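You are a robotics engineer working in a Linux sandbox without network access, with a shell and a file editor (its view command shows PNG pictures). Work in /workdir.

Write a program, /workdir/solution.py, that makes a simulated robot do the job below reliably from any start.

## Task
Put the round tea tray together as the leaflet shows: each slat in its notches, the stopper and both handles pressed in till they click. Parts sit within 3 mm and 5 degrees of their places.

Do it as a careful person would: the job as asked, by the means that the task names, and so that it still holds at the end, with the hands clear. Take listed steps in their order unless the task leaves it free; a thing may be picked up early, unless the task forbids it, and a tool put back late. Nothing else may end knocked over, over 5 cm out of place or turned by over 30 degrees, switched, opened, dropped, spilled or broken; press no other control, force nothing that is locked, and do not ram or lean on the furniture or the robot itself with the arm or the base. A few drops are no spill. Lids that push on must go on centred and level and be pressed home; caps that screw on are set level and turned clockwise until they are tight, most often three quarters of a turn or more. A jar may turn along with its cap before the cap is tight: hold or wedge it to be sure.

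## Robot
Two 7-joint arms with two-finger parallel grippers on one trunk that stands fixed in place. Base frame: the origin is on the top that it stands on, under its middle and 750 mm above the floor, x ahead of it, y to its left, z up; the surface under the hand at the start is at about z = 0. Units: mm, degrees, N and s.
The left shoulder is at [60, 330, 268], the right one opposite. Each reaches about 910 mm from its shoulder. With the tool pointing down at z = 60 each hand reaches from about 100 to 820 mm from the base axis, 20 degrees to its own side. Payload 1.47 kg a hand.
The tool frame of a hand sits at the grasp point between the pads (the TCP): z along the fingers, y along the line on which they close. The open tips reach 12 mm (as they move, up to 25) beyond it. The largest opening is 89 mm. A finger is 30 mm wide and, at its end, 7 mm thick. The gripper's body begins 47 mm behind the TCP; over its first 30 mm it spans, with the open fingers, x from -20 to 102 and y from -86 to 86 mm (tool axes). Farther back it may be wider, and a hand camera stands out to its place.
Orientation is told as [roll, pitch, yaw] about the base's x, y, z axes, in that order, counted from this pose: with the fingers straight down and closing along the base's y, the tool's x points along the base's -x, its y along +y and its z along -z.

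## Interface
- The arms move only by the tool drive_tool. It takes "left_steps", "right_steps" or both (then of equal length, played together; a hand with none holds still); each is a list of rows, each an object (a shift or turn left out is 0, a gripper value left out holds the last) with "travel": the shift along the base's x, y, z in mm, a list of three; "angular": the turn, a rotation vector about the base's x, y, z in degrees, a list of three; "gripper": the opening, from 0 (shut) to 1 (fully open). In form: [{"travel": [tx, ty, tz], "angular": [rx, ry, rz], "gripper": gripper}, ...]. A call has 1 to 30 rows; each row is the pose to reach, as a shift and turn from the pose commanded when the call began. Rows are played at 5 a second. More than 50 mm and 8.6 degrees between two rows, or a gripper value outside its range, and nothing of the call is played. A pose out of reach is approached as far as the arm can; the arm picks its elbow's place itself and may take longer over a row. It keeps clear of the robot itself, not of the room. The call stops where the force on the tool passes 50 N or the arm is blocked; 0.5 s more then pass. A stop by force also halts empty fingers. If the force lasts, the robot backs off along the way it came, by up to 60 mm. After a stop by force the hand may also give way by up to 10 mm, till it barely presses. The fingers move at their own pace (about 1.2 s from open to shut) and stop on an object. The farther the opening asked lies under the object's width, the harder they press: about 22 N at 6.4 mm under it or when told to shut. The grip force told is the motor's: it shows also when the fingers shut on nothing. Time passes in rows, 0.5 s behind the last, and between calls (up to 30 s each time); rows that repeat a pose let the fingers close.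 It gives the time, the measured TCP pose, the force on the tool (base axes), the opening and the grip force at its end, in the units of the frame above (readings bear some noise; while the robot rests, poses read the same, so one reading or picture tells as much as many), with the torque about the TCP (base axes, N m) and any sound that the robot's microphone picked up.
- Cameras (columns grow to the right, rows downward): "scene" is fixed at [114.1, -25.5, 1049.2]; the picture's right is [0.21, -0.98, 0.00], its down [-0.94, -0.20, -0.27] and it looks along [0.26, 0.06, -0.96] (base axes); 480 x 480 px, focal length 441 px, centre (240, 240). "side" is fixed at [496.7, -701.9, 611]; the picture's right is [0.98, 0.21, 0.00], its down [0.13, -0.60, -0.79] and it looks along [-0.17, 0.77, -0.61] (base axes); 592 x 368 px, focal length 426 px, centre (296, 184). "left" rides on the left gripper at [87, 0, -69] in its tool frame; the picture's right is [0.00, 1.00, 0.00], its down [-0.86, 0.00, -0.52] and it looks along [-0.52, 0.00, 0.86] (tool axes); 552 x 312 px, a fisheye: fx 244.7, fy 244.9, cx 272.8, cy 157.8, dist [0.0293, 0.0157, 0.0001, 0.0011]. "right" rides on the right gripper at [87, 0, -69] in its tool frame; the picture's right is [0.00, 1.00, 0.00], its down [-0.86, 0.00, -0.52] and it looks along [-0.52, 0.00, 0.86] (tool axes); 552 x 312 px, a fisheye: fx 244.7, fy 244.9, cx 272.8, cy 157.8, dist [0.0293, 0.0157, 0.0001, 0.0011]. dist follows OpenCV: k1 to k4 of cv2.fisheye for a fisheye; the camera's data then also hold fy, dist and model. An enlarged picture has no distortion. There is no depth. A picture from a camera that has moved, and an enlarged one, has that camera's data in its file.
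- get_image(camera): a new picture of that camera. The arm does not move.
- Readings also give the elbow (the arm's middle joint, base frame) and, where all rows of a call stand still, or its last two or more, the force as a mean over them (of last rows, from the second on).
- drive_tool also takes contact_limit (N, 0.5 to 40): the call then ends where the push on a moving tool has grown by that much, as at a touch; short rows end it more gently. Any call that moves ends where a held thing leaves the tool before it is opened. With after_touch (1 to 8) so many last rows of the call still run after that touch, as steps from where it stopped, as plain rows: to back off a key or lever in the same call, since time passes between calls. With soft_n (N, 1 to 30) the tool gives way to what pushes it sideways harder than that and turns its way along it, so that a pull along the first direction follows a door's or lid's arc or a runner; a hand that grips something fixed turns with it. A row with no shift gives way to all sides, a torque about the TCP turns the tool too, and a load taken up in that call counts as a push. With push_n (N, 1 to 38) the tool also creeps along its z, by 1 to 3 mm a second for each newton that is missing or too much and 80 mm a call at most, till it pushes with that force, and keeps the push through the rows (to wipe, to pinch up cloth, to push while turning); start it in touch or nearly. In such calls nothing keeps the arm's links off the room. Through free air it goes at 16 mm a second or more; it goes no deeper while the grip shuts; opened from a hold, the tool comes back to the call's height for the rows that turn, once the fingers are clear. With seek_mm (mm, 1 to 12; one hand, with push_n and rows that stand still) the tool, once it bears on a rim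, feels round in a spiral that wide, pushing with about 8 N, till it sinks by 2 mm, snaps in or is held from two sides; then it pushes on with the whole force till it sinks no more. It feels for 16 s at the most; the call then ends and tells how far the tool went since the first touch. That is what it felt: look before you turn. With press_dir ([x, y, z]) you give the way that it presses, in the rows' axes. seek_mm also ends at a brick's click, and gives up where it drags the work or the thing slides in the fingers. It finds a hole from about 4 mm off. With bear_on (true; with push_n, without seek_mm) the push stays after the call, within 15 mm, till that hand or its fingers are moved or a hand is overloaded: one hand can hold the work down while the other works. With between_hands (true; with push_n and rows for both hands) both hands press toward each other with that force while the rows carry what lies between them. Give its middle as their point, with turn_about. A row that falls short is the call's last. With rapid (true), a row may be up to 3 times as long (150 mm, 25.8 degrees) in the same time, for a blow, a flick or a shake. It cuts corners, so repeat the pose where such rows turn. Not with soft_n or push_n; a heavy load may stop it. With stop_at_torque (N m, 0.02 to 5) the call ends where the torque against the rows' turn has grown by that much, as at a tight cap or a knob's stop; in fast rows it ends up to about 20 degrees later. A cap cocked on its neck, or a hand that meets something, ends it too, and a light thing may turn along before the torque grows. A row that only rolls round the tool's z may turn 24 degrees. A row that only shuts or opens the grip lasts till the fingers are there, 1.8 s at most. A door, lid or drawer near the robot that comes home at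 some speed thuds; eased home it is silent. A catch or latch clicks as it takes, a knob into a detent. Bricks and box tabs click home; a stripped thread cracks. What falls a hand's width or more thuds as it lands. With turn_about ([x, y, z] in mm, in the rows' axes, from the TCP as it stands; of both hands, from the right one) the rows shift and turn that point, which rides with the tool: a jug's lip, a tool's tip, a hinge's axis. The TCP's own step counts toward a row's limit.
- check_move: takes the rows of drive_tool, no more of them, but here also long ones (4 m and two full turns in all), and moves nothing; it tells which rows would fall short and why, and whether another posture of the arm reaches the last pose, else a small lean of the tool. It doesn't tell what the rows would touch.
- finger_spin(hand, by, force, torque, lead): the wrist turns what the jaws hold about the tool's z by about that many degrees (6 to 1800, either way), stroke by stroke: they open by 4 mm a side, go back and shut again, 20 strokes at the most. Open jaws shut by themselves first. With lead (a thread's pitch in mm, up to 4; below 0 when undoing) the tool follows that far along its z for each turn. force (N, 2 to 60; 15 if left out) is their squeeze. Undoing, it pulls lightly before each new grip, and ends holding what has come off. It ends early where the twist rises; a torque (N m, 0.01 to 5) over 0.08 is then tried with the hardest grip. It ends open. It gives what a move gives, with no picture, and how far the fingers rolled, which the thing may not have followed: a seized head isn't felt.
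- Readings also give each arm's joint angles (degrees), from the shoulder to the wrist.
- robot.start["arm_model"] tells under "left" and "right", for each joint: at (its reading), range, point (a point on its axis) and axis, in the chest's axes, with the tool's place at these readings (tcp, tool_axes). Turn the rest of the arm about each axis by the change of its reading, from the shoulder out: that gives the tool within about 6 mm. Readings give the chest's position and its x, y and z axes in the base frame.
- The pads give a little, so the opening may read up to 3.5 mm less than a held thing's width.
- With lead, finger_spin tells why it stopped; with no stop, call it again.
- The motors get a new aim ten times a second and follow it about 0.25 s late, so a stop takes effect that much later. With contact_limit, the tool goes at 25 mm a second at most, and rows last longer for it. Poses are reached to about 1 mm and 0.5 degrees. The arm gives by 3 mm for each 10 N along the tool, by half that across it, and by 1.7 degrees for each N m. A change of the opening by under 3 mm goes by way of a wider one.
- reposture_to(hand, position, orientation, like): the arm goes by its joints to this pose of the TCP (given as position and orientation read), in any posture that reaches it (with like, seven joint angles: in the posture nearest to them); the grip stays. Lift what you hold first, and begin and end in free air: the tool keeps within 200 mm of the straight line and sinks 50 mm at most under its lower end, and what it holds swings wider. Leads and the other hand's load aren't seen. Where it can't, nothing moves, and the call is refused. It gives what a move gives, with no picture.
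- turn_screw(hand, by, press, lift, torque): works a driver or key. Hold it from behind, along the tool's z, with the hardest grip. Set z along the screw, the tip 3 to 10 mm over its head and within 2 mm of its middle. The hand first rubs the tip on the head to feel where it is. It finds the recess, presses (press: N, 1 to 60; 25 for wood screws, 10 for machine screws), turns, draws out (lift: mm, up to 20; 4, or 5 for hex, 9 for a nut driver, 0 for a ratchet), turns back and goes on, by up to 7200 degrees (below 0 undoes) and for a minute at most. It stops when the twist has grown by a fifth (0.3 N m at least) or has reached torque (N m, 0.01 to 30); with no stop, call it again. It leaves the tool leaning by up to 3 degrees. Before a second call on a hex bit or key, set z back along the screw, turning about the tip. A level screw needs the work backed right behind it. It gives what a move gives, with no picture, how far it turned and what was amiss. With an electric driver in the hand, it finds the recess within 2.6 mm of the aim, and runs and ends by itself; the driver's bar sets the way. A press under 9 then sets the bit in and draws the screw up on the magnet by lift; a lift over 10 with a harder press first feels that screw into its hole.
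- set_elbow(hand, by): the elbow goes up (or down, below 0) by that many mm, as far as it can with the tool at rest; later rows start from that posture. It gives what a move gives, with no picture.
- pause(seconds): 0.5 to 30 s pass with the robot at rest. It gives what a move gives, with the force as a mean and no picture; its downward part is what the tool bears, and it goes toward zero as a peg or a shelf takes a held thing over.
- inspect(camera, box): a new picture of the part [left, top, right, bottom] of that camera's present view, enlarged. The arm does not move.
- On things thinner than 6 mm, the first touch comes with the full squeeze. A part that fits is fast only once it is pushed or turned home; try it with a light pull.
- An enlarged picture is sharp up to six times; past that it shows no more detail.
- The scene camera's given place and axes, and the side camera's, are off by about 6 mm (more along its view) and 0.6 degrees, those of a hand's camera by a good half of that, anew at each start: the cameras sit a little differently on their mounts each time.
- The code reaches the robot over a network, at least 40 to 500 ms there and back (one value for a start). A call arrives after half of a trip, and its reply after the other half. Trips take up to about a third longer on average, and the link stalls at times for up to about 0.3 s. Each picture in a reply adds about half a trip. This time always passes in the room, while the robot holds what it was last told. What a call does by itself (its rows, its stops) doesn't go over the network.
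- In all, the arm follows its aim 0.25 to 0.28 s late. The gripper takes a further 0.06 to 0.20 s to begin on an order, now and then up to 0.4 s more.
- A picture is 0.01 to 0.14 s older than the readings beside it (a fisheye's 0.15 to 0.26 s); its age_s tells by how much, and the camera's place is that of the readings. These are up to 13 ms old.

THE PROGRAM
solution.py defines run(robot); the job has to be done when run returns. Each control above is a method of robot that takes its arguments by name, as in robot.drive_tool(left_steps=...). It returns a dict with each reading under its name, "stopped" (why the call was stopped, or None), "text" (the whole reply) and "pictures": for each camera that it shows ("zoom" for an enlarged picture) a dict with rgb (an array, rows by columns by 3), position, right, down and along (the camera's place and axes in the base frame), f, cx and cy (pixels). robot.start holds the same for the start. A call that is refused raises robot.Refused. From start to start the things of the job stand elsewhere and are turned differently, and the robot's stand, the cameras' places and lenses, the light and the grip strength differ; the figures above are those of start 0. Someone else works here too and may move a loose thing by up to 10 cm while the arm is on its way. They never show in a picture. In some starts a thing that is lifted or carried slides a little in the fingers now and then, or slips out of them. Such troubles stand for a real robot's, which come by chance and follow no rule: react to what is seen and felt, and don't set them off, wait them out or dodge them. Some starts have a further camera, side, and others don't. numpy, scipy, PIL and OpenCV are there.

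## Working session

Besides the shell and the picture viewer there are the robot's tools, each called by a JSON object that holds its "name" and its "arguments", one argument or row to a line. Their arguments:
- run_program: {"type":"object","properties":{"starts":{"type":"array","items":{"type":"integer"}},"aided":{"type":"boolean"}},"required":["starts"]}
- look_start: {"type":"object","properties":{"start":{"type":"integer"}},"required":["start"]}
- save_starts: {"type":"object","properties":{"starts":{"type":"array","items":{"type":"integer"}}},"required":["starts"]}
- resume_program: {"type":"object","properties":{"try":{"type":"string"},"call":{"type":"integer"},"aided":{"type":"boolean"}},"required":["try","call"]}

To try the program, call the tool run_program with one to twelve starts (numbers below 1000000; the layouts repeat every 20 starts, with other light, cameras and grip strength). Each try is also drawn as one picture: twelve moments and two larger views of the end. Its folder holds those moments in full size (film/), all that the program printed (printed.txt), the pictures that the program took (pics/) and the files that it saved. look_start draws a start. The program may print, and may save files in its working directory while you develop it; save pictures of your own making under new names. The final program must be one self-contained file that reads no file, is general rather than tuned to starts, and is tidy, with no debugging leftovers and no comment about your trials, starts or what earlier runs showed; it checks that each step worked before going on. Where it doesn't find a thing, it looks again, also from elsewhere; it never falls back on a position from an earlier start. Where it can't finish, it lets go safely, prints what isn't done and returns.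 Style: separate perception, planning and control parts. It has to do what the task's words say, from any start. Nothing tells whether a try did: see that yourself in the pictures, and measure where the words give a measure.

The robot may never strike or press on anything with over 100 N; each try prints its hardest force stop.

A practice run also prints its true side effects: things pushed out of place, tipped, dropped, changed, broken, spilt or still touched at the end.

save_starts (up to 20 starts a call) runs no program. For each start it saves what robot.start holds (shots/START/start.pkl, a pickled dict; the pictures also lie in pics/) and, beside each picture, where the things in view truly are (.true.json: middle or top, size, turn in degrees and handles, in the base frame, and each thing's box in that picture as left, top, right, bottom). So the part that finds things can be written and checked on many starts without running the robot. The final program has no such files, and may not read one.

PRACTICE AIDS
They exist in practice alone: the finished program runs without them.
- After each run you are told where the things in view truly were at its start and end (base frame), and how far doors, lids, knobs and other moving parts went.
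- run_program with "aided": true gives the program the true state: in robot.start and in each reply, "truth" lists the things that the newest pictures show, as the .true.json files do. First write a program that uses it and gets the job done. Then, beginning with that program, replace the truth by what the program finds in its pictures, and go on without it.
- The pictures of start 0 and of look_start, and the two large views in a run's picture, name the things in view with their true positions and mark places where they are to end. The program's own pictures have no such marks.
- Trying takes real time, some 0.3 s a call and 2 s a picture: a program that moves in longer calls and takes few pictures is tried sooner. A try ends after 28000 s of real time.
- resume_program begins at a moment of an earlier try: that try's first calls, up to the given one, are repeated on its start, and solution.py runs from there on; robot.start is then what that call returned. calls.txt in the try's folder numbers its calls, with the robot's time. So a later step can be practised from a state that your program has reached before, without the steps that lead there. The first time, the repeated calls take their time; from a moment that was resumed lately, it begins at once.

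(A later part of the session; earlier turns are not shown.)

```bash
cd /workdir && cat src/40_planning* 
```

```text
# ======================================================================
# Planning: kinematics, clearance, routes and the choice of grips
# ======================================================================

class Setback(Exception):
    """A step did not work out; the job looks again and tries anew."""


class Blocked(Setback):
    """No way was found to a posture, and the arm is still in free air."""


class Misheld(Setback):
    """A part cannot be used as it sits in the fingers."""


class Dropped(Setback):
    """A part has left the fingers, at about the given place."""

    def __init__(self, part):
        super().__init__("it slipped out of the fingers")
        self.part = part


class Terrain:
    """Height map of what the arms keep off, within a fence on either side."""

    CORNER = np.array([-250, -800])

    def __init__(self, fence, heights=None):
        self.fence = fence
        self.heights = np.zeros((1150, 1600), np.float32) if heights is None else heights

    def _cells(self, points):
        cells = np.rint(points[..., :2] - self.CORNER).astype(int)
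        return np.clip(cells, 0, np.array(self.heights.shape) - 1)

    def plus(self, clouds, margin):
        """This terrain with point clouds added, each grown sideways by margin."""
        heights = self.heights.copy()
        disc = cv2.getStructuringElement(cv2.MORPH_ELLIPSE, (2 * margin + 1,) * 2)
        for points in filter(len, clouds):
            cells = self._cells(points)
            low, high = np.maximum(cells.min(0) - margin, 0), cells.max(0) + margin + 1
            window = heights[low[0]:high[0], low[1]:high[1]]
            patch = np.zeros_like(window)
            np.maximum.at(patch, tuple((cells - low).T), points[:, 2])
            np.maximum(window, cv2.dilate(patch, disc), out=window)
        return Terrain(self.fence, heights)

    def at_least(self, height, beyond=-250):
        """This terrain, raised to a height everywhere or from some x on."""
        heights = self.heights.copy()
        rows = heights[int(beyond - self.CORNER[0]):]
        np.maximum(rows, height, out=rows)
        return Terrain(self.fence, heights)

    def filled(self, width):
        """This terrain without its hollows that are narrower than width."""
        return Terrain(self.fence, cv2.morphologyEx(self.heights, cv2.MORPH_CLOSE, np.ones((width, width), np.uint8)))

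    def clearance(self, points):
        cells = self._cells(points)
        above = points[..., 2] - self.heights[cells[..., 0], cells[..., 1]]
        return np.minimum(above, np.minimum(points[..., 1] - self.fence[0], self.fence[1] - points[..., 1]))


def column(centre, radius, height):
    """Points over the top of an upright cylinder."""
    return np.vstack([ring(r, height, int(3 * r) + 1, centre) for r in np.arange(radius, 0, -2.0)])


class Arm:
    """Kinematics and outer form of one arm; q holds any number of postures."""

    LIMITS = np.array([(-158, 158), (-105, 105), (-158, 158), (15, 177), (-158, 158), (18, 160), (-156, 156)])
    HAND_BALLS = ((0, 0, -210, 45), (0, 0, -150, 55), (0, 0, -90, 58), (88, 0, -82, 28), (0, 0, -20, 35))

    def __init__(self, side, start):
        model = start["arm_model"][side]
        chest = pose(start["chest position"], np.array(start["chest axes"]).T)
        self.at = np.array(model["at"])
        self.points = apply(chest, model["point"])
        self.axes = unit(np.array(model["axis"]) @ chest[:3, :3].T)
        x, _, z = model["tool_axes"]
        self.tool_at = chest @ pose(model["tcp"], frame_from(x=x, z=z))
        self.shoulder = self.points[0]
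        self.twists = np.zeros((7, 4, 4))
        for twist, axis, point in zip(self.twists, self.axes, self.points):
            twist[:3, :3] = np.cross(np.eye(3), axis)
            twist[:3, 3] = -np.cross(axis, point)
        self._shape_links()

    def _shape_links(self):
        shoulder, _, upper, elbow, wrist, _, flange = self.points
        forearm = wrist - 250 * self.axes[4] * np.sign((wrist - elbow) @ self.axes[4])
        tubes = ((1, shoulder, upper, 62), (2, elbow - 30 * self.axes[3], elbow + 30 * self.axes[3], 58),
                 (3, elbow, forearm, 58), (4, forearm, wrist, 52), (5, wrist, flange, 52))
        balls = [(0, *(shoulder - z * Z), 66) for z in range(0, 260, 50)]
        for link, a, b, radius in tubes:
            balls += [(link, *p, radius) for p in np.linspace(a, b, int(np.linalg.norm(b - a) / 40) + 2)]
        balls += [(6, *apply(self.tool_at, ball[:3]), ball[3]) for ball in self.HAND_BALLS]
        balls = np.array(balls)
        self.ball_links, self.ball_centres, self.radii = balls[:, 0].astype(int), balls[:, 1:4], balls[:, 4]
        self.link_balls = (self.ball_links < 6) & (np.linalg.norm(self.ball_centres - shoulder, axis=1) > 100) \
            & (self.ball_links > 0)
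        self.berths = self.radii + 32 * (self.ball_links <= 1)
        base = self.ball_links == 0
        self.opposite = self.ball_centres[base] * (1, -1, 1), self.berths[base], np.zeros(base.sum(), bool)

    def _motions(self, q):
        turn = np.radians(np.atleast_2d(q) - self.at)[..., None, None]
        motions = np.eye(4) + np.sin(turn) * self.twists + (1 - np.cos(turn)) * (self.twists @ self.twists)
        for joint in range(1, 7):
            motions[:, joint] = motions[:, joint - 1] @ motions[:, joint]
        return motions

    def tool(self, q):
        return self._motions(q)[:, 6] @ self.tool_at

    def balls(self, q):
        motions = self._motions(q)[:, self.ball_links]
        return np.einsum("nbij,bj->nbi", motions[..., :3, :3], self.ball_centres) + motions[..., :3, 3]

    def obstacle(self, q, load=None):
        """The arm in posture q as balls: their centres, their radii and which are on the hand or its load."""
        carried = np.empty((0, 3)) if load is None else apply(self.tool(q)[0], load[::len(load) // 12 + 1])
        return (np.vstack([self.balls(q)[0], carried]), np.r_[self.berths, np.full(len(carried), 20)],
                np.r_[self.ball_links == 6, np.ones(len(carried), bool)])

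    def room(self, q, obstacle):
        """The least distance of the links that move from another arm."""
        moving = self.link_balls | (self.ball_links == 6)
        centres, radii, _ = obstacle
        return (np.linalg.norm(self.balls(q)[0, moving, None] - centres, axis=2) - self.radii[moving, None] - radii).min()

    def solve(self, T, q, rounds, hold_elbow=False):
        """Postures that reach T by the least joint motion from q, and which of them are usable."""
        q = np.array(q, float, ndmin=2)
        for _ in range(rounds):
            motions = self._motions(q)
            tool = motions[:, 6] @ self.tool_at
            turn = Rotation.from_matrix(T[:3, :3] @ tool[:, :3, :3].transpose(0, 2, 1)).as_rotvec()
            miss = np.hstack([(T[:3, 3] - tool[:, :3, 3]) / 200, turn])
            if np.abs(miss).max() < 5e-4:
                break
            axes = np.einsum("njab,jb->nja", motions[..., :3, :3], self.axes)
            points = np.einsum("njab,jb->nja", motions[..., :3, :3], self.points) + motions[..., :3, 3]
            J = np.concatenate([np.cross(axes, tool[:, None, :3, 3] - points) / 200, axes], axis=2)
            J[:, 2] *= not hold_elbow
            step = (J @ np.linalg.solve(J.transpose(0, 2, 1) @ J + 1e-3 * np.eye(6), miss[..., None]))[..., 0]
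            q += np.degrees(step / np.maximum(np.abs(step).max(1, keepdims=True) / 0.5, 1))
        q = (q + 180) % 360 - 180
        return q, (np.abs(miss).max(1) < 3e-3) & ((q > self.LIMITS[:, 0]) & (q < self.LIMITS[:, 1])).all(1)

    def follow(self, q, T):
        """The postures on the straight way from q to T, or None."""
        start, path = self.tool(q)[0], [q]
        distance, angle = gap(start, T)
        count = int(max(distance / 12, angle / 5)) + 1
        for share in np.arange(1, count + 1) / count:
            reached, usable = self.solve(blend(start, T, share), path[-1], 8)
            if not usable[0] or np.abs(reached[0] - path[-1]).max() > 20:
                return None
            path.append(reached[0])

    def raised(self, q, height):
        """Posture q with the tool lifted straight to that height, or None if it is there already."""
        T = self.tool(q)[0]
        goal = shifted(T, (height - T[2, 3]) * Z)
        q = self.solve(goal, q, 15)[0][0]
        return q if T[2, 3] < height - 10 and gap(self.tool(q)[0], goal)[0] < 3 else None

    def postures(self, T):
        """Usable postures for a tool pose, the easiest first."""
        facing = heading(apply(T, (0, 0, -280)) - self.shoulder) * np.sign(self.axes[0, 2])
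        seeds = np.array([(facing - 0.6 * swing, -10, swing, 115, twist, 75, 0)
                          for swing in (0, 25, -25, 50, -50) for twist in (0, 75, -75)])
        tools = self.tool(seeds)
        roll = np.degrees(np.arctan2(tools[:, :3, 1] @ T[:3, 0], tools[:, :3, 0] @ T[:3, 0]))
        seeds[:, 6] = roll * np.sign(self.axes[6] @ self.tool_at[:3, 2])
        q, usable = self.solve(T, seeds, 20, hold_elbow=True)
        q = q[usable]
        q = q[np.unique(np.rint(q / 10), axis=0, return_index=True)[1]]
        return q[np.argsort(self.strain(q))]

    def strain(self, q):
        middle, span = self.LIMITS.mean(1), np.ptp(self.LIMITS, axis=1) / 2
        return (q[..., 2] / 50) ** 2 + (q[..., 4] / 120) ** 2 + 2 * (((q - middle) / span) ** 8).sum(-1)


class Space:
    """Where one arm may go: over the terrain, clear of itself and of the other arm, with what it holds."""

    AROUND = np.vstack([ring(1, 0, 10), ring(0.7, -0.7, 6), -Z])

    def __init__(self, arm, terrain, opening, load=None, other=None, hands_meet=False):
        self.arm, self.terrain, self.other, self.hands_meet = arm, terrain, other, hands_meet
        self.skin = gripper_skin(round(opening))
        if load is not None:
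            self.skin = np.vstack([self.skin, load])

    def clearances(self, q):
        """For each posture, the room left at each of many places on the arm."""
        arm = self.arm
        tools, balls = arm.tool(q), arm.balls(q)
        links = balls[:, arm.link_balls, None] + arm.radii[arm.link_balls, None, None] * self.AROUND
        hand = self.skin @ tools[:, :3, :3].transpose(0, 2, 1) + tools[:, None, :3, 3]
        rooms = [self.terrain.clearance(hand), self.terrain.clearance(links.reshape(len(tools), -1, 3)) - 10]
        outer, inner = arm.ball_links >= 5, arm.ball_links <= 1
        rooms.append(self._between(balls[:, outer], arm.radii[outer], balls[:, inner], arm.radii[inner]).min(2))
        centres, radii, on_hand = self.other or arm.opposite
        room = self._between(balls, arm.radii, centres[None], radii) - 10
        if self.hands_meet:
            room[:, np.outer(arm.ball_links == 6, on_hand)] = np.inf
        else:
            rooms.append(self._between(hand[:, ::-1][:, :200:4], np.zeros(50), centres[None], radii).min(2))
        return np.hstack(rooms + [room.min(2)])

    @staticmethod
    def _between(a, a_radii, b, b_radii):
        return np.linalg.norm(a[:, :, None] - b[:, None], axis=3) - a_radii[:, None] - b_radii

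    def hand_room(self, T):
        return self.terrain.clearance(apply(T, self.skin)).min()

    def posture(self, T, margin, near=None, then=()):
        """A clear posture at T from which the tool can go straight on through further poses, or None."""
        if self.hand_room(T) < margin:
            return None
        options = self.arm.postures(T)
        if near is not None and len(options):
            options = options[np.argsort(self.arm.strain(options) + np.abs(options - near).max(1) / 100)]
        for q in options:
            if self.clearances(q).min() >= margin and self.runs(q, then):
                return q
        return None

    def runs(self, q, poses):
        """Whether the arm's links stay clear while the tool goes straight through the poses."""
        for T in poses:
            path = self.arm.follow(q, T)
            if path is None or self.clearances(path)[:, len(self.skin):].min() < 0:
                return False
            q = path[-1]
        return True

    def route(self, start, goal, margin=20.0):
        """Postures that lead from start to goal by straight joint moves, or None."""
        needed = np.minimum(self.clearances(np.array([start, goal])).min(0) - 3, margin)

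        def clear(a, b):
            steps = np.linspace(a, b, int(np.abs(b - a).max() / 2.5) + 2)
            return all((self.clearances(steps[k::4]) >= needed).all() for k in range(min(4, len(steps))))

        for vias in self._detours(start, goal):
            stops = [start, *vias, goal]
            if all(clear(a, b) for a, b in zip(stops, stops[1:])):
                return [q for a, b in zip(stops, stops[1:]) for q in self._hops(a, b)]
        return None

    def _detours(self, start, goal):
        yield []
        for height in (110, 170, 240, 320):
            over = [self.arm.raised(q, height) for q in (start, (start + goal) / 2, goal)]
            for vias in ([over[1]], [over[0]], [over[2]], [over[0], over[2]]):
                if all(q is not None for q in vias):
                    yield vias
        chance = np.random.default_rng(0)
        for spread in np.linspace(10, 50, 80):
            via = np.clip((start + goal) / 2 + spread * chance.normal(size=7), *self.arm.LIMITS.T)
            yield [via]
            yield [q for q in (self.arm.raised(start, 200), via, self.arm.raised(goal, 200)) if q is not None]

    def _hops(self, a, b):
        """A joint move, halved until the tool keeps near the straight line."""
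        places = self.arm.tool(np.linspace(a, b, 9))[:, :3, 3]
        stray = np.linalg.norm(places - np.linspace(places[0], places[-1], 9), axis=1).max()
        if stray < 140 and places[:, 2].min() > places[[0, -1], 2].min() - 30:
            return [b]
        return self._hops(a, (a + b) / 2) + self._hops((a + b) / 2, b)
```

```bash
cd /workdir && cat src/45_bench* src/50_control*
```

```text
LOW_THINGS = 56.0       # the parts, the tub and their holders all stay under this height
SPARE_OPENING, LEAST_SPARE = 9.0, 3.7
DRAG = 18.0             # how far a part is dragged to make room for the fingers
BASE_SIZES = (86, 32), (74, 190)        # radius and height of the foot and the column of an arm


class Bench:
    """What is known of the table: the tub, the parts and what stands around them."""

    def __init__(self, arms, postures):
        self.arms = arms
        spans = [np.abs(arm.balls(q)[0][:, 1]) + arm.radii for arm, q in zip(arms, postures)]
        self.side = max(np.max(spans), 470)
        self.stands = [column((30, 0), 60, 900)] + [column(arm.shoulder[:2], *size) for arm in arms for size in BASE_SIZES]
        self.fixed = Terrain((-700, self.side)).at_least(280, 200).at_least(400, 550)
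        self.tall, self.margin = np.empty((0, 3)), 0
        self.tub, self.loose, self.fitted = None, [], {}
        self.clutter, self.mishaps, self.bumps = None, [], []

    def take_in(self, tall, margin):
        """Replaces the cautious guess at the surroundings by the tall points that were seen."""
        known = [arm.shoulder for arm in self.arms] + [self.tub[:3, 3]]
        self.tall = solid_points(tall[cKDTree(np.array(known)[:, :2]).query(tall[:, :2])[0] > 122])
        self.margin = margin
        self.bound()

    def bound(self):
        """Fences the table in at a wall that was seen, or else not far beyond the parts."""
        spread = np.vstack([fit.cloud for fit in self.loose]).max(0) if self.loose else np.array([520, 560])
        tall = self.tall[self.tall[:, 2] > LOW_THINGS]
        wall = tall[(tall[:, 1] > 460) & (tall[:, 0] < 520), 1]
        side = max(np.median(wall) - 12 if len(wall) else spread[1] + 55, self.side)
        spires = tall[(tall[:, 2] > 175) & (tall[:, 0] < 560) & (tall[:, 1] < 460)] + 15 * Z
        self.fixed = Terrain((-700, side)).plus([tall], self.margin).filled(71).plus([spires], 25).plus(self.stands, 2)
        self.fixed = self.fixed.at_least(400, max(spread[0] + 110, 660))

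    def may_hold_parts(self, points):
        """Whether points lie on the open table, near enough to the tub and off the known parts."""
        taken = self.fixed.plus([fit.cloud + 99 * Z for fit in self.fitted_parts() + self.loose], 3)
        near = np.linalg.norm(points[..., :2] - self.tub[:2, 3], axis=-1) < 560
        return near & (taken.clearance(points * (1, 1, 0) + (LOW_THINGS + 8) * Z) > 0)

    def fitted_parts(self):
        return [Fit(self.tub @ T, place.shape) for place, T in self.fitted.items()]

    def unbook(self, place, fit):
        """Counts a fitted part as loose again."""
        del self.fitted[place]
        self.loose.append(fit)

    def covers(self, without=None):
        """Boxes round the fitted and the long parts but one, for telling what they hide."""
        parts = [Fit(self.tub @ T, place.shape) for place, T in self.fitted.items() if place is not without]
        return [fit.box() for fit in parts + [fit for fit in self.loose if fit.shape.long] if fit is not without]

    def terrain(self, without=None):
        """Everything on the table but one part."""
        if self.tub is None:
            return self.fixed
        tray = [apply(self.tub, tub_skin())] + [fit.cloud for fit in self.fitted_parts()]
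        return self.fixed.plus(tray + self.bumps, 0).plus([fit.cloud for fit in self.loose if fit is not without], 2)

    def airspace(self):
        return self.terrain().at_least(LOW_THINGS)

    def goal(self, place):
        """The pose for a part. The bearers have play along their slots, and the slats follow their notches."""
        if place.shape.kind != "slat":
            return self.tub @ place.T
        sides = np.array([BEARER_Y, -BEARER_Y])
        slats = [T[0, 3] - other.T[0, 3] + (sides - T[1, 3]) * T[0, 0] / T[1, 0]
                 for other, T in self.fitted.items() if other.shape.kind == "slat"]
        left, right = np.mean(slats, 0) if slats else [T[0, 3] for other, T in self.fitted.items() if other.shape is BEARER]
        skew = np.clip(np.degrees((right - left) / (2 * BEARER_Y)), -3, 3)
        return self.tub @ shifted(place.T, (left + right) / 2 * X) @ spin(skew * Z)

    def rank(self, fit):
        """Lower for the loose part that is better taken first; one that lies on the tray must go first."""
        on_tray = np.linalg.norm(fit.T[:2, 3] - self.tub[:2, 3]) < TUB_RADIUS + 15
        failures = sum(np.linalg.norm(T[:2, 3] - fit.T[:2, 3]) < 25 for T in self.mishaps)
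        return 0.3 * (failures // 3) - fit.support - 10 * on_tray

    def hemmed_in(self, fit):
        """Whether the fingers have come down more than once on something beside a part."""
        return sum(fit.box().distance(bump).min() < 25 for bump in self.bumps) > 1

    def wariness(self, T):
        """A cost for tool poses near which something went wrong."""
        return 3.0 * sum(distance < 12 and angle < 20 for distance, angle in (gap(T, other) for other in self.mishaps))


def viewpoint(target, distance, yaw, pitch):
    """The tool pose from which the hand camera looks at a target."""
    R = tool_rotation(yaw, pitch)
    return pose(target - R @ (distance * CAMERA_MOUNT[:3, :3] @ unit((0, -0.07, 1)) + CAMERA_MOUNT[:3, 3]), R)


CLOSE_VIEWS = sorted(itertools.product(range(-140, 141, 20), (0, 20, 40, 55, -15, -30), (1, 1.25, 1.5, 1.9)),
                     key=lambda view: (view[0] / 70) ** 2 + ((view[1] - 10) / 35) ** 2 + 6 * view[2])
ROUND_VIEWS = [(-110, 5, 1), (-55, 50, 1), (0, 0, 1), (55, 50, 1), (110, 5, 1), (55, -10, 1), (-55, -10, 1), (0, 35, 1)]


def awkwardness(arm, T):
    """From 0 to 1, how far the wrist has to roll from the middle of its range."""
    return angle_between(T[:3, 0] * (1, 1, 0), (T[:3, 3] - arm.shoulder) * (1, 1, 0)) / 180


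def backed(T, distance):
    """A tool pose drawn back along the fingers."""
    return T @ pose(-distance * Z)


def hands_clear(taker, held_width, taken_width, margin=2.4):
    """Whether a second tool, at pose taker in the first one's frame, can come and take over without touching."""
    moments = [(held_width, taken_width + SPARE_OPENING, backed(taker, d)) for d in (0, 15, 40)]
    moments += [(held_width + SPARE_OPENING, taken_width, shifted(taker, d * Z)) for d in (0, 15, 40)]
    return all(gripper_boxes(first).distance(apply(T, gripper_skin(round(second)))).min() > margin
               for first, second, T in moments)


@dataclass
class Reach:
    """A tool pose, the pose in free air from which the tool goes there straight, and the posture at that."""
    T: np.ndarray
    hover: np.ndarray
    q: np.ndarray
    grip: Grip = None
    opening: float = None


class Planner:
    """Chooses grips, and the poses for picking, passing and fitting a part."""

    def __init__(self, bench, without=None):
        self.bench, self.ground, self.air = bench, bench.terrain(without), bench.airspace()
        self.fits_in = lru_cache(None)(lambda arm, place, grip: bool(self.fitting(arm, place, inv(grip.T), grip.width)))

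    def aims(self, place, held, width):
        """The tool poses that put a part, held at pose held, in its place and leave room for the fingers."""
        close = Space(None, self.ground, width + 2)
        poses = (self.bench.goal(place) @ S @ inv(held) for S in place.shape.symmetries)
        return [T for T in poses if T[2, 2] < -0.68 and close.hand_room(T) > -1.5]

    def fitting(self, arm, place, held, width):
        """How an arm fits a part that it holds, or None."""
        space = Space(arm, self.air, width, apply(held, place.shape.outline))
        for T in sorted(self.aims(place, held, width), key=lambda T: awkwardness(arm, T) + self.bench.wariness(T)):
            hover = shifted(T, max(LOW_THINGS + 8 - apply(T, space.skin)[:, 2].min(), 20) * Z)
            q = space.posture(hover, 4, then=[T])
            if q is not None:
                return Reach(T, hover, q)
        return None

    def passings(self, giver, taker, place, held, width):
        """Yields the reaches of two arms for passing a part into a grip in which it can be fitted."""
        load = apply(held, place.shape.outline)
        space = Space(giver, self.air, width, load)
        usable = (grip for grip in place.shape.grips if grip.fits and hands_clear(held @ grip.T, width, grip.width)
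                  and self.fits_in(taker, place, grip))
        for grip in itertools.islice(usable, 6):
            for T in self._meetings(giver, taker, held, held @ grip.T):
                q = space.posture(T, 15, then=[backed(T, 75)])
                if q is None:
                    continue
                theirs, other = T @ held @ grip.T, giver.obstacle(q, load)
                near = Space(taker, self.air, grip.width + SPARE_OPENING, other=other, hands_meet=True)
                far = Space(taker, self.air, grip.width + SPARE_OPENING, other=other)
                taken = near.posture(backed(theirs, 85), 10, then=[theirs])
                if taken is not None and near.hand_room(theirs) > 15 and far.clearances(taken).min() > 0:
                    yield Reach(T, T, q), Reach(theirs, backed(theirs, 85), taken, grip, grip.width + SPARE_OPENING)
                    break

    def _meetings(self, giver, taker, held, theirs):
        """Poses for the giving tool in which both tools come from their own sides, the lower ones first."""
        across = unit(Z - theirs[:3, 2])
        down = unit(Z + theirs[:3, 2] + 0.01 * X) if theirs[2, 2] > -0.95 else X
        own = frame_from(x=across, y=down)
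        toward = unit(taker.shoulder - giver.shoulder)
        options = []
        for x, z, tip, swing in itertools.product((290, 240), (130, 170, 220), (0, 30, -30, 60, -60, 90, 180), (0, 20, -20)):
            R = rot(swing * Z) @ rot(-tip * Y) @ frame_from(x=toward, y=-Z) @ own.T
            T = pose(np.array([x, self.bench.tub[1, 3] / 2, z]) - R @ held[:3, 3], R)
            options.append((z / 60 + abs(tip) / 40 + abs(swing) / 25 - x / 100 + self.bench.wariness(T), T))
        return [T for _, T in sorted(options, key=lambda option: option[0])[:40]]

    def pickings(self, arm, fit, serves, patience):
        """Yields the reaches for picking up a part in a grip that serves; gives up after some that do not."""
        ground = self.ground.plus([column(fit.T[:2, 3], 60, max(fit.cloud[:, 2].min() - 1.5, 0))], 2)
        useless = []
        for T, grip, opening in self._holds(arm, fit):
            if grip in useless or len(useless) > patience:
                continue
            space, close = Space(arm, self.air, opening), Space(arm, ground, opening)
            hover = backed(T, max((LOW_THINGS + 8 - apply(T, space.skin)[:, 2].min()) / -T[2, 2], 45))
            clear = all(close.hand_room(blend(T, hover, share)) > -1 for share in (0, 0.2, 0.5))
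            q = space.posture(hover, 4, then=[T, *self.lifting(T, fit)]) if clear else None
            if q is not None and serves(grip):
                yield Reach(T, hover, q, grip, opening)
            elif q is not None:
                useless.append(grip)

    def _holds(self, arm, fit):
        """Tool poses from above, with their grips and openings, the best first; some are tilted across the part."""
        options = []
        for grip, roll in itertools.product(fit.shape.grips, (0, 10, -10, 18, -18)):
            if roll and (fit.shape is STOPPER or grip.width > 40):
                continue
            pads = pose((tip_reach(grip.width) - 2) * Z)
            T = fit.T @ grip.T @ pads @ spin(roll * X) @ inv(pads)
            if T[2, 2] < -0.69:
                slant = (angle_between(T[:3, 2], -Z) / 25) ** 2 + abs(roll) / 2.5
                cost = grip.cost + slant + awkwardness(arm, T) + self.bench.wariness(T)
                options += [(cost + extra, T, grip, grip.width + spare)
                            for extra, spare in ((0, SPARE_OPENING), (4, LEAST_SPARE + 1))]
        return [option[1:] for option in sorted(options, key=lambda option: option[0])]

    def picking(self, arms, fit, place):
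        """An arm and its reach for a part: in a grip in which it is fitted, or else passed to the
        other arm, or else in any grip, to lay it where it is easier to take."""
        def direct(arm, grip):
            return grip.fits and self.fits_in(arm, place, grip)

        def passed(arm, grip):
            return any(self.passings(arm, arms[arm is arms[0]], place, inv(grip.T), grip.width))

        for (serves, patience), arm in itertools.product(((direct, 30), (passed, 10), (lambda *_: True, 0)), arms):
            for reach in self.pickings(arm, fit, partial(serves, arm), patience):
                return arm, reach
        return None, None

    def lifting(self, T, fit):
        """The tool poses that lift a part, first drawing it out from under the tub's ear if it lies there."""
        cloud, poses = apply(inv(self.bench.tub), fit.cloud), []
        under = cloud[(np.abs(cloud[:, 0]) < 35) & (np.abs(cloud[:, 1]) > 93) & (np.abs(cloud[:, 1]) < 118)]
        if len(under) and under[:, 2].max() < TUB_HEIGHT - 9:
            outward = np.sign(under[0, 1]) * (119 - np.abs(under[:, 1]).min()) * self.bench.tub[:3, 1]
            poses = [shifted(T, 4 * Z), shifted(T, 4 * Z + outward)]
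        last = poses[-1] if poses else T
        return poses + [shifted(last, max(LOW_THINGS + 8 - fit.cloud[:, 2].min(), 25) * Z)]

    def pressings(self, arm, fit, way=0 * Z):
        """Yields the reaches for pressing on a part with the shut finger tips, and for going a way from there."""
        close, cloud, options = Space(arm, self.ground, 0), fit.cloud, []
        spots = [0 * X, 35 * X, -35 * X] if fit.shape.long else [(fit.shape.size[2] / 2 - 4) * Z]
        for spot, ahead, turn in itertools.product(spots, (0, 3, 6) if way.any() else (0,), range(0, 360, 90)):
            top = apply(fit.T, spot)
            top[2] = cloud[np.linalg.norm(cloud[:, :2] - top[:2], axis=1) < 8, 2].max()
            T = pose(top + ahead * unit(way) + tip_reach(0) * Z, tool_rotation(heading(fit.T[:, 0]) + turn))
            crosswise = turn % 180 > 0
            cost = awkwardness(arm, T) + self.bench.wariness(T) + ahead / 3 + abs(spot[0]) / 20
            options.append((cost + (crosswise == way.any()), T))
        for _, T in sorted(options, key=lambda option: option[0]):
            hover = shifted(T, max(LOW_THINGS + 8 + tip_reach(0) - T[2, 3], 20) * Z)
            if min(close.hand_room(T), close.hand_room(shifted(T, way))) > 0.5:
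                q = Space(arm, self.air, 0).posture(hover, 4, then=[shifted(T, -8 * Z), shifted(T, way)])
                if q is not None:
                    yield Reach(T, hover, q)

    def drags(self, fit):
        """The ways in which a part may be dragged, those toward open ground first."""
        across = rot((heading(fit.T[:, 0]) + 90) * Z) @ X
        ways = DRAG * (np.array([across, -across]) if fit.shape.long else ring(1, 0, 8))
        foot = apply(fit.T, fit.shape.outline[::4]) * (1, 1, 0) + (fit.cloud[:, 2].min() + 3) * Z
        around = (foot[:, None] + np.vstack([ring(radius, 0, 8) for radius in (4, 12, 22, 40)])).reshape(-1, 3)

        def crowding(way):
            blocked = np.clip(-self.ground.clearance(around + way), 0, 40).mean()
            toward_bumps = sum(unit(bump.mean(0) - fit.T[:3, 3]) @ unit(way) for bump in self.bench.bumps)
            return blocked + toward_bumps + 2 * self.bench.wariness(shifted(fit.T, way))

        return sorted(ways, key=crowding)

    def restings(self, arm, shape, held, width):
        """Yields the reaches for laying a held part down level on bare table, well away from the arms' bases."""
        axis = held[:3, 0] if abs(held[1, 2]) > 0.7 else held[:3, 2]
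        lean, load = (heading(axis[[2, 0]]) + 45) % 90 - 45, apply(held, shape.outline)
        close, space = Space(arm, self.ground, width + SPARE_OPENING + 6, load), Space(arm, self.air, width, load)
        options = []
        for x, y, yaw in itertools.product(range(-175, 176, 25), range(-300, 301, 30), range(0, 360, 90)):
            R, spot = tool_rotation(yaw) @ rot(-lean * Y), self.bench.tub[:2, 3] + (x, y)
            T = pose(np.r_[spot - (R @ held[:3, 3])[:2], -(load @ R[2]).min()], R)
            if spot[0] > 175 and min(np.linalg.norm(spot - other.shoulder[:2]) for other in self.bench.arms) > 235:
                options.append((100 * self.bench.clutter(apply(T, load)) + awkwardness(arm, T) / 2, T))
        for _, T in sorted(options, key=lambda option: option[0]):
            hover = shifted(T, (LOW_THINGS + 8) * Z)
            q = space.posture(hover, 4, then=[T]) if close.hand_room(T) > -3 else None
            if q is not None:
                yield Reach(T, hover, q)
# ======================================================================
# Control: the two hands
# ======================================================================

class Link:
    """The robot, with its newest readings and what it has heard."""

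    def __init__(self, robot):
        self.robot, self.readings = robot, robot.start
        self.latched = None     # true after the click of a snap fit, false after one has popped open

    def call(self, name, **arguments):
        try:
            reply = getattr(self.robot, name)(**arguments)
        except self.robot.Refused as refusal:
            raise Blocked(f"{name} was refused: {refusal}") from None
        if "left_position" in reply:
            self.readings = reply
        for sound in re.findall("snap|click|pop", str(reply.get("heard"))):
            self.latched = sound != "pop"
        return reply


@dataclass
class Held:
    shape: Shape
    T: np.ndarray       # the part in the tool's frame
    width: float
    setbacks: int = 0


class Hand:
    """One arm with its gripper and its camera.

    Each move ends a little off its aim, anew each time. So moves are reckoned from the aim,
    which the rows of drive_tool count from, and not from the measured pose."""

    GIVE = np.array([0.15, 0.15, 0.3])      # mm for each N, along the tool's axes

    def __init__(self, link, side):
        self.link, self.side = link, side
        self.arm = Arm(side, link.robot.start)
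        self.lens = link.robot.start["pictures"][side]
        self.camera_error, self.held = np.zeros(6), None
        self.aim = self.T

    def _read(self, name):
        return np.array(self.link.readings[f"{self.side}_{name}"], float)

    @property
    def T(self):
        turn = Rotation.from_euler("xyz", self._read("orientation"), degrees=True)
        return pose(self._read("position"), turn.as_matrix() @ TOOL_DOWN)

    @property
    def q(self):
        return self._read("joint angles")

    @property
    def force(self):
        return self._read("wrist_force")

    @property
    def opening(self):
        return float(self._read("opening"))

    @property
    def load(self):
        return self.held and apply(self.held.T, self.held.shape.outline)

    @property
    def part(self):
        return Fit(self.T @ self.held.T, self.held.shape)

    @property
    def boxes(self):
        return gripper_boxes(self.opening).at(self.T)

    def grips(self, width):
        """Whether the fingers stand as they do on a thing of that width."""
        return width - 4.0 < self.opening < width + 2.5

    def _arrive(self, aim):
        """Notes the aim after a move and tells that it was reached, unless the readings speak against it."""
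        unloaded = self.T @ pose(-self.GIVE * (self.force @ self.T[:3, :3]))
        distance, angle = gap(aim, unloaded)
        self.aim = aim if distance < 3 and angle < 2 else unloaded
        return distance < 4 and angle < 3

    def _drive(self, rows, **options):
        return self.link.call("drive_tool", **{f"{self.side}_steps": rows}, **options)

    def line(self, T, pace=30.0, rest=1, **options):
        """Moves the tool straight to T, at most pace mm in a row; tells whether it was stopped short."""
        shift, turn = T[:3, 3] - self.aim[:3, 3], rotvec(T[:3, :3] @ self.aim[:3, :3].T)
        count = min(int(max(np.linalg.norm(shift) / pace, np.linalg.norm(turn) / 7)) + 1, 30 - rest)
        shares = np.minimum(np.arange(1, count + rest + 1) / count, 1)
        stopped = self._drive([{"travel": (s * shift).tolist(), "angular": (s * turn).tolist()} for s in shares],
                              **options)["stopped"]
        share = (self.T[:3, 3] - self.aim[:3, 3]) @ shift / max(shift @ shift, 1e-6) if stopped else 1
        arrived = self._arrive(blend(self.aim, T, np.clip(share, 0, 1)))
        return bool(stopped) or not arrived

    def feel(self, T, pace, limit, rest=1):
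        """Moves straight to T but stops where the force has grown by limit; tells whether it did."""
        return self.line(T, pace, rest, contact_limit=limit)

    def seek(self):
        """Presses down and feels round in a spiral for a hole."""
        self._drive([{}] * 3, push_n=9, seek_mm=4, press_dir=[0, 0, -1])
        self._arrive(self.T)

    def wipe(self, way):
        """Moves a level way while pressing down lightly."""
        self._drive([{"travel": (share * way).tolist()} for share in np.linspace(0, 1, 12)], push_n=4)
        self._arrive(self.T)

    def burdened(self):
        """Whether more than a part hangs on the tool."""
        if self.force[2] < -0.9:
            self.link.call("pause", seconds=1.5)
        return self.force[2] < -1.3

    def touched(self):
        """Points on what a finger has come down on; the torque under a light push tells which finger it is."""
        T, tip = self.T, tip_reach(self.opening)
        self.line(backed(self.aim, -2.2), 1, rest=5)
        force, torque = self.force @ T[:3, :3], 1000 * self._read("wrist_torque") @ T[:3, :3]
        inner, outer = np.copysign(self.opening / 2 + np.array([2, 12]), -torque[0] - tip * force[1])
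        return Boxes([-HALF_FINGER, HALF_FINGER, inner, outer, tip, tip], T).surface(0.7)

    def open_to(self, opening):
        self._drive([{"gripper": float(np.clip(opening / FULL_OPENING, 0, 1))}] * 2)

    def hop(self, q):
        """Goes by the joints to posture q; tells whether it got there."""
        T = self.arm.tool(q)[0]
        reply = self.link.call("reposture_to", hand=self.side, position=T[:3, 3].tolist(),
                               orientation=roll_pitch_yaw(T[:3, :3] @ TOOL_DOWN), like=q.tolist())
        self._arrive(T)
        return not reply["stopped"] and np.abs(self.q - q).max() < 25

    def travel(self, space, q):
        """Goes to posture q along a clear route."""
        route = space.route(self.q, q)
        if route is None:
            raise Blocked(f"no clear way for the {self.side} hand")
        for stop in route:
            arrived = self.hop(stop)
            self.check_hold()
            if not arrived:
                raise Setback(f"the {self.side} hand was held up")

    def check_hold(self):
        if self.held and not self.grips(self.held.width):
            part, self.held = self.part, None
            raise Dropped(part)

    def close_on(self, shape, grip, T):
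        """Shuts the fingers on a part that lies as a grip at tool pose T expects it."""
        self.open_to(0)
        if not self.grips(grip.width):
            raise Setback("the fingers did not close on it as they should")
        self.held = Held(shape, shifted(inv(grip.T), apply(inv(self.T), T[:3, 3]) * (1, 0, 1)), grip.width)

    def gauge_slat(self):
        """Tells whether a slat is held across its width or its height. The pictures give the first odds,
        and the fingers close anew till their readings, which are noisy, have settled the matter."""
        held, (_, narrow, wide) = self.held, np.rint(self.held.shape.size)
        odds = 3 if held.width == wide else -3
        for _ in range(6):
            odds += 14 * (self.opening - (narrow + wide) / 2)
            if abs(odds) > 6:
                break
            self.open_to(self.opening + LEAST_SPARE)
            self.open_to(0)
        width = wide if odds > 0 else narrow
        held.T, held.width = held.T @ spin(90 * (width != held.width) * X), width

    def let_go(self, spare):
        """Opens the fingers by spare mm and draws them back off the part."""
        self.open_to(self.opening + spare)
        self.held = None
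        self.feel(backed(self.aim, 25), 6, 6)

    def pixels(self, points):
        """Where points show in the hand camera's fisheye picture."""
        seen = apply(inv(nudged(self.T @ CAMERA_MOUNT, self.camera_error)), points)
        off = np.maximum(np.hypot(seen[:, 0], seen[:, 1]), 1e-9)
        angle = np.arctan2(off, seen[:, 2])
        bent = angle * (1 + sum(k * angle ** (2 * n + 2) for n, k in enumerate(self.lens["dist"])))
        return (self.lens["cx"], self.lens["cy"]) + seen[:, :2] * (bent / off)[:, None] * self.lens["f"]

    def look(self, points=None, shields=()):
        """An enlarged picture that takes in the points, or else the middle of the view."""
        rows, columns = self.lens["rgb"].shape[:2]
        low, high = np.array([(columns - rows) / 2, 0]), np.array([(columns + rows) / 2, rows])
        if points is not None:
            pixels = self.pixels(points)
            low = np.clip(pixels.min(0), (low[0] - 50, 0), (high[0], rows - 50))
            high = np.clip(pixels.max(0), low + 50, (high[0] + 50, rows))
        picture = self.link.call("inspect", camera=self.side, box=[int(v) for v in (*low, *high)])["pictures"]["zoom"]
        told = pose(picture["position"], frame_from(x=picture["right"], z=picture["along"]))
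        return View(picture, blend(told, self.T @ CAMERA_MOUNT, 0.5), self, [self.boxes, *shields])
```

```bash
cd /workdir && sed -n 1,290p src/60_job*
```

```text
# ======================================================================
# The job
# ======================================================================

ATTEMPTS = 12
# Survey stations on one side: the camera's x and y, and the x on the table at which it looks.
STATIONS = ((430, 130, 400), (470, 330, 500), (400, 330, 290))
STATION_SHIFTS = ((0, 0), (-50, -40), (30, 30))
# Waiting places of a tool, from its shoulder: ahead, outward and up.
WAITING = ((250, 0, 70), (270, 90, 130), (150, 220, 90), (300, 30, 260), (60, 280, 120))
SEATED = 2.8                    # mm above its place from which on a part has entered its seat
PRESS_FORCES = (8, 8, 12, 18, 26)
TOLERANCE = (2.5, 4.2)          # mm and degrees


def surroundings(fit, margin=18):
    """Points round a part, for framing it in a picture."""
    return fit.box(margin).corners()[0]


class Team:
    """Both hands at the bench: getting about, and looking."""

    def __init__(self, robot):
        self.link = Link(robot)
        self.hands = [Hand(self.link, "right"), Hand(self.link, "left")]
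        self.bench = Bench([hand.arm for hand in self.hands], [hand.q for hand in self.hands])

    def partner(self, hand):
        return self.hands[hand is self.hands[0]]

    def nearest(self, point):
        """Both hands, the one whose shoulder is nearer first."""
        return sorted(self.hands, key=lambda hand: np.linalg.norm(hand.arm.shoulder - point))

    def space(self, hand, alone=False):
        other = self.partner(hand)
        return Space(hand.arm, self.bench.airspace(), hand.opening, hand.load,
                     None if alone else other.arm.obstacle(other.q, other.load))

    def step_aside(self, hand, coming=None):
        """Sends a hand to a waiting place that is clear of the other arm, also in a posture that this is to take."""
        space, other = self.space(hand), self.partner(hand)
        future = other.arm.obstacle(other.q if coming is None else coming, other.load)
        for room, (ahead, outward, up) in itertools.product((40, 15), WAITING):
            T = pose(hand.arm.shoulder + (ahead, np.sign(hand.arm.shoulder[1]) * outward, up), tool_rotation(180))
            there = gap(T, hand.T)[0] < 10
            q = hand.q if there else space.posture(T, 5)
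            if q is not None and hand.arm.room(q, future) > room:
                return None if there else hand.travel(space, q)
        raise Blocked(f"the {hand.side} hand finds no place to wait")

    def go(self, hand, q, alone=True):
        """Takes a hand to a posture, if alone then once the other is out of its way; tells whether it got there."""
        try:
            if alone:
                self.step_aside(self.partner(hand), q)
            hand.travel(self.space(hand), q)
        except Blocked:
            return False
        return True

    def views(self, hand, points, distance, count, taken=(), options=CLOSE_VIEWS, apart=25, alone=True):
        """The pictures taken so far of some points, and more from other directions till there are count."""
        space, views, target = self.space(hand, alone), list(taken), points.mean(0)
        shields = [] if alone else [self.partner(hand).boxes]
        for yaw, pitch, farther in options:
            if len(views) >= count:
                break
            T = viewpoint(target, distance * farther, heading(target - hand.arm.shoulder) + 180 + yaw, pitch)
            eye = (T @ CAMERA_MOUNT)[:3, 3]
            if any(angle_between(eye - target, view.T[:3, 3] - target) < apart for view in views) \
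                    or self.bench.fixed.clearance(np.linspace(target, eye, 20)[5:]).min() < 0 \
                    or any(shield.hides(points, eye).mean() > 0.3 for shield in shields):
                continue
            q = space.posture(T, 10, near=hand.q)
            if q is not None and self.go(hand, q, alone):
                views.append(hand.look(points, shields))
        return views

    def survey(self, shift, stereo=False):
        """Pictures of the whole table; with stereo, three at each station from which heights can be told."""
        stations = []
        for hand, (x, y, ahead) in itertools.product(self.hands, STATIONS):
            outward = np.sign(hand.arm.shoulder[1]) * Y
            R = tool_rotation(180, 31.2 + np.degrees(np.arctan2(ahead - x, 450)))
            T = pose(np.array([x + shift[0], 0, 450]) + (y + shift[1]) * outward - R @ CAMERA_MOUNT[:3, 3], R)
            steps = [shifted(T, -40 * X), shifted(T, 40 * outward)] if stereo else []
            q = self.space(hand, alone=True).posture(T, 5, then=steps)
            if q is not None and self.go(hand, q):
                stations.append([hand.look()])
                for step in steps:
                    hand.line(step, 45)
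                    stations[-1].append(hand.look())
        return stations

    def prepare(self):
        """Finds the tub and what stands around it, calibrates both cameras on the tub, and spots the parts."""
        for hand in self.hands:
            q = hand.arm.raised(hand.q, 335)
            if q is not None:
                hand.hop(q)
        for shift in STATION_SHIFTS:
            stations = self.survey(shift, stereo=True)
            self.bench.tub = spot_tub([views[0] for views in stations]) if len(stations) > 3 else None
            if self.bench.tub is not None:
                break
        else:
            raise Setback("the tub was not found")
        self.bench.take_in(np.vstack([tall_points(views) for views in stations]), margin=14)
        for hand in self.hands:
            self.calibrate(hand)
        self.bench.take_in(np.vstack([tall_points(views) for views in stations]), margin=4)
        overview = [views[0] for views in stations]
        self.bench.clutter = clutter_map(overview)
        self.bench.loose = spot_parts(overview, [place.shape for place in leaflet()], self.bench.may_hold_parts)
        self.bench.bound()

    def tub_outline(self):
        return apply(self.bench.tub, ring(125, 25, 16))

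    def calibrate(self, hand):
        for distance in (270, 310, 250):
            views = self.views(hand, self.tub_outline(), distance, 5, options=ROUND_VIEWS, apart=15)
            fit = measure_tub(self.bench.tub, views, rough=True, calibrate=True)
            if len(views) >= 3 and fit.support > 0.55:
                hand.camera_error, self.bench.tub = fit.mount, fit.T
                return
            self.spot_tub_again()
        raise Setback(f"the {hand.side} camera could not be calibrated")

    def spot_tub_again(self):
        for shift in STATION_SHIFTS:
            T = spot_tub([views[0] for views in self.survey(shift)])
            if T is not None:
                self.bench.tub = min((T @ S for S in HALF_TURN), key=lambda T: gap(T, self.bench.tub)[1])
                return
        raise Setback("the tub was not found")

    def find_tub(self, hand, count=2, taken=()):
        """Measures the tub anew, seeking it over the whole table if it has gone; returns the pictures."""
        for _ in range(3):
            views = self.views(hand, self.tub_outline(), 250, count, taken, apart=35)
            fit = max((measure_tub(self.bench.tub, views, self.bench.covers(), rough) for rough in (False, True)),
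                      key=lambda fit: fit.support)
            if fit.support > 0.5:
                self.bench.tub = fit.T
                return views
            self.spot_tub_again()
            taken = ()
        raise Setback("the tub could not be measured")

    def spot_parts_again(self, missing, shift):
        """Surveys the table anew for the missing parts that have not been measured from close by."""
        bench, wanted = self.bench, list(missing)
        bench.loose = [fit for fit in bench.loose if fit.measured]
        for fit in bench.loose:
            with suppress(ValueError):
                wanted.remove(fit.shape)
        bench.loose += spot_parts([views[0] for views in self.survey(shift)], wanted, bench.may_hold_parts)

    def find_part(self, shape, missing):
        """A closely measured part of a shape, with its pictures; missing lists all shapes not yet fitted."""
        bench, shifts, surveyed = self.bench, itertools.cycle(STATION_SHIFTS), False
        for _ in range(12):
            known = [fit for fit in bench.loose if fit.shape is shape]
            if not known and surveyed:
                known = [fit for fit in bench.loose if not fit.measured and fit.shape.resembles(shape)]
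            if not known:
                self.spot_parts_again(missing, next(shifts))
                surveyed = True
                continue
            rough = min(known, key=lambda fit: bench.rank(fit) + abs(fit.shape.size[0] - shape.size[0]) / 50)
            views = []
            for hand in self.nearest(rough.T[:3, 3]):
                views = self.views(hand, surroundings(rough, 22), 166 + 0.4 * rough.shape.size[0], 2, views)
            fit = measure_part(rough, views, bench.covers(rough), missing)
            bench.loose = [other for other in bench.loose if other is not rough] + [fit] * (fit is not None)
            if fit and fit.shape is shape:
                return fit, views
        raise Setback("it was not found")


class Fitter(Team):
    """Picks up the parts, passes them between the hands, and fits them."""

    def holder(self):
        return next((hand for hand in self.hands if hand.held), None)

    def pick(self, fit, views, place):
        """Picks up a measured part, and returns the hand that holds it."""
        planner, hands = Planner(self.bench, without=fit), {hand.arm: hand for hand in self.nearest(fit.T[:3, 3])}
        for _ in range(0 if self.bench.hemmed_in(fit) else 5):
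            arm, reach = planner.picking(list(hands), fit, place)
            if reach is None:
                break
            hands[arm].open_to(reach.opening)
            if self.go(hands[arm], reach.q):
                self.grasp(hands[arm], reach, fit, views, planner)
                return hands[arm]
            self.bench.mishaps.append(reach.T)
        self.drag(fit, planner)
        raise Setback("it lay too close to something to be gripped")

    def touch(self, fit, planner, way=0 * Z):
        """Sets the shut finger tips of a hand on a part; returns the hand, or None if neither gets there."""
        for hand in self.nearest(fit.T[:3, 3]):
            for reach in itertools.islice(planner.pressings(hand.arm, fit, way), 3):
                hand.open_to(0)
                if self.go(hand, reach.q):
                    hand.feel(shifted(reach.T, 10 * Z), 8, 3) or hand.feel(shifted(reach.T, -5 * Z), 1.2, 3)
                    return hand
        return None

    def drag(self, fit, planner):
        """Drags a part a little toward open ground."""
        for way in planner.drags(fit):
            hand = self.touch(fit, planner, way)
            if hand:
                hand.wipe(way)
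                hand.line(shifted(hand.aim, 50 * Z), 15)
                self.bench.mishaps.append(shifted(fit.T, way))
                self.bench.bumps.clear()
                fit.T = shifted(fit.T, way / 2)
                return

    def grasp(self, hand, reach, fit, views, planner):
        """From above a part: makes sure that it is still there, grips it and lifts it."""
        view, covers = hand.look(surroundings(fit)), self.bench.covers(fit)
        check = fit_part(fit.shape, fit.T, [view], (7, 4, 2.5, 2, 2), rise=0.5, covers=covers)
        if check.support < 0.35 or np.linalg.norm(check.T[:2, 3] - fit.T[:2, 3]) > 3.5:
            raise Setback("it has moved")
        part = fit_part(fit.shape, fit.T, views + [view], (3, 2, 1.5, 1.5), rise=4, covers=covers).on_table()
        T = shifted(reach.T, part[:3, 3] - fit.T[:3, 3])
        self.bench.mishaps.append(reach.T)
        if hand.feel(backed(T, 14), 10, 5) or hand.feel(T, 1.5, 3):
            if (T[:3, 3] - hand.T[:3, 3]) @ T[:3, 2] > (2.0 if fit.shape is HANDLE else 3.5):
                self.bench.bumps.append(hand.touched())
                raise Setback("the fingers met something on the way down")
        hand.close_on(fit.shape, reach.grip, T)
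        if fit.shape.kind == "slat":
            hand.gauge_slat()
        self.bench.loose.remove(fit)
        self.lift(hand, planner.lifting(hand.aim, fit))
        self.bench.mishaps.pop()
        self.bench.bumps.clear()

    def lift(self, hand, poses):
        """Lifts a part through some poses. One that catches, or stays wedged in something, is let go where it lay."""
        start = hand.aim
        if hand.held.shape.long and len(poses) == 1:
            hand.feel(shifted(start, 9 * Z), 3, 8, rest=4)
            stuck = hand.burdened() and not self.work_free(hand, start)
        else:
            stuck = False
        stuck = stuck or any(hand.feel(T, 8, 8) for T in poses)
        hand.check_hold()
        if stuck:
            hand.feel(start, 3, 4)
            self.bench.loose.append(hand.part)
            hand.let_go(SPARE_OPENING)
            raise Setback("it is caught on something")

    def work_free(self, hand, start):
        """Levers a wedged part up about each end in turn and waggles it; tells whether it came free."""
        part, size = start @ hand.held.T, hand.held.shape.size
        for end in (1, -1, 1, -1):
            hand.feel(start, 2, 4)
            foot = apply(part, end * size[0] / 2 * X)
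            foot[2] = apply(part, hand.held.shape.corners)[:, 2].min()
            tipped = swung(start, foot, 9 * end * np.cross(Z, part[:3, 0]))
            for yaw in (0, 3.5, -3.5, 0):
                hand.line(swung(tipped, apply(part, end * size[0] / 3 * X), yaw * Z), 1.5)
            hand.feel(shifted(tipped, 8 * Z), 3, 8, rest=4)
            hand.check_hold()
            if not hand.burdened():
                return True
            hand.feel(tipped, 3, 4)
        return False

    def examine(self, hand, views):
        """Measures how a part sits in a hand. The other hand's camera looks too if the part seems to have slid,
        and at a handle, whose pins one camera cannot place well enough."""
        hand.check_hold()
        held, tool, firm = hand.held, hand.T, None
        expected = tool @ held.T
        fit = measure_held(held.shape, expected, tool, held.width, views)
        if len(views) == 1:
            firm = check_held(held.shape, expected, tool, views[0])
            if firm.support < max(0.45, fit.support - 0.1) or gap(firm.T, expected)[0] > 1.8:
```

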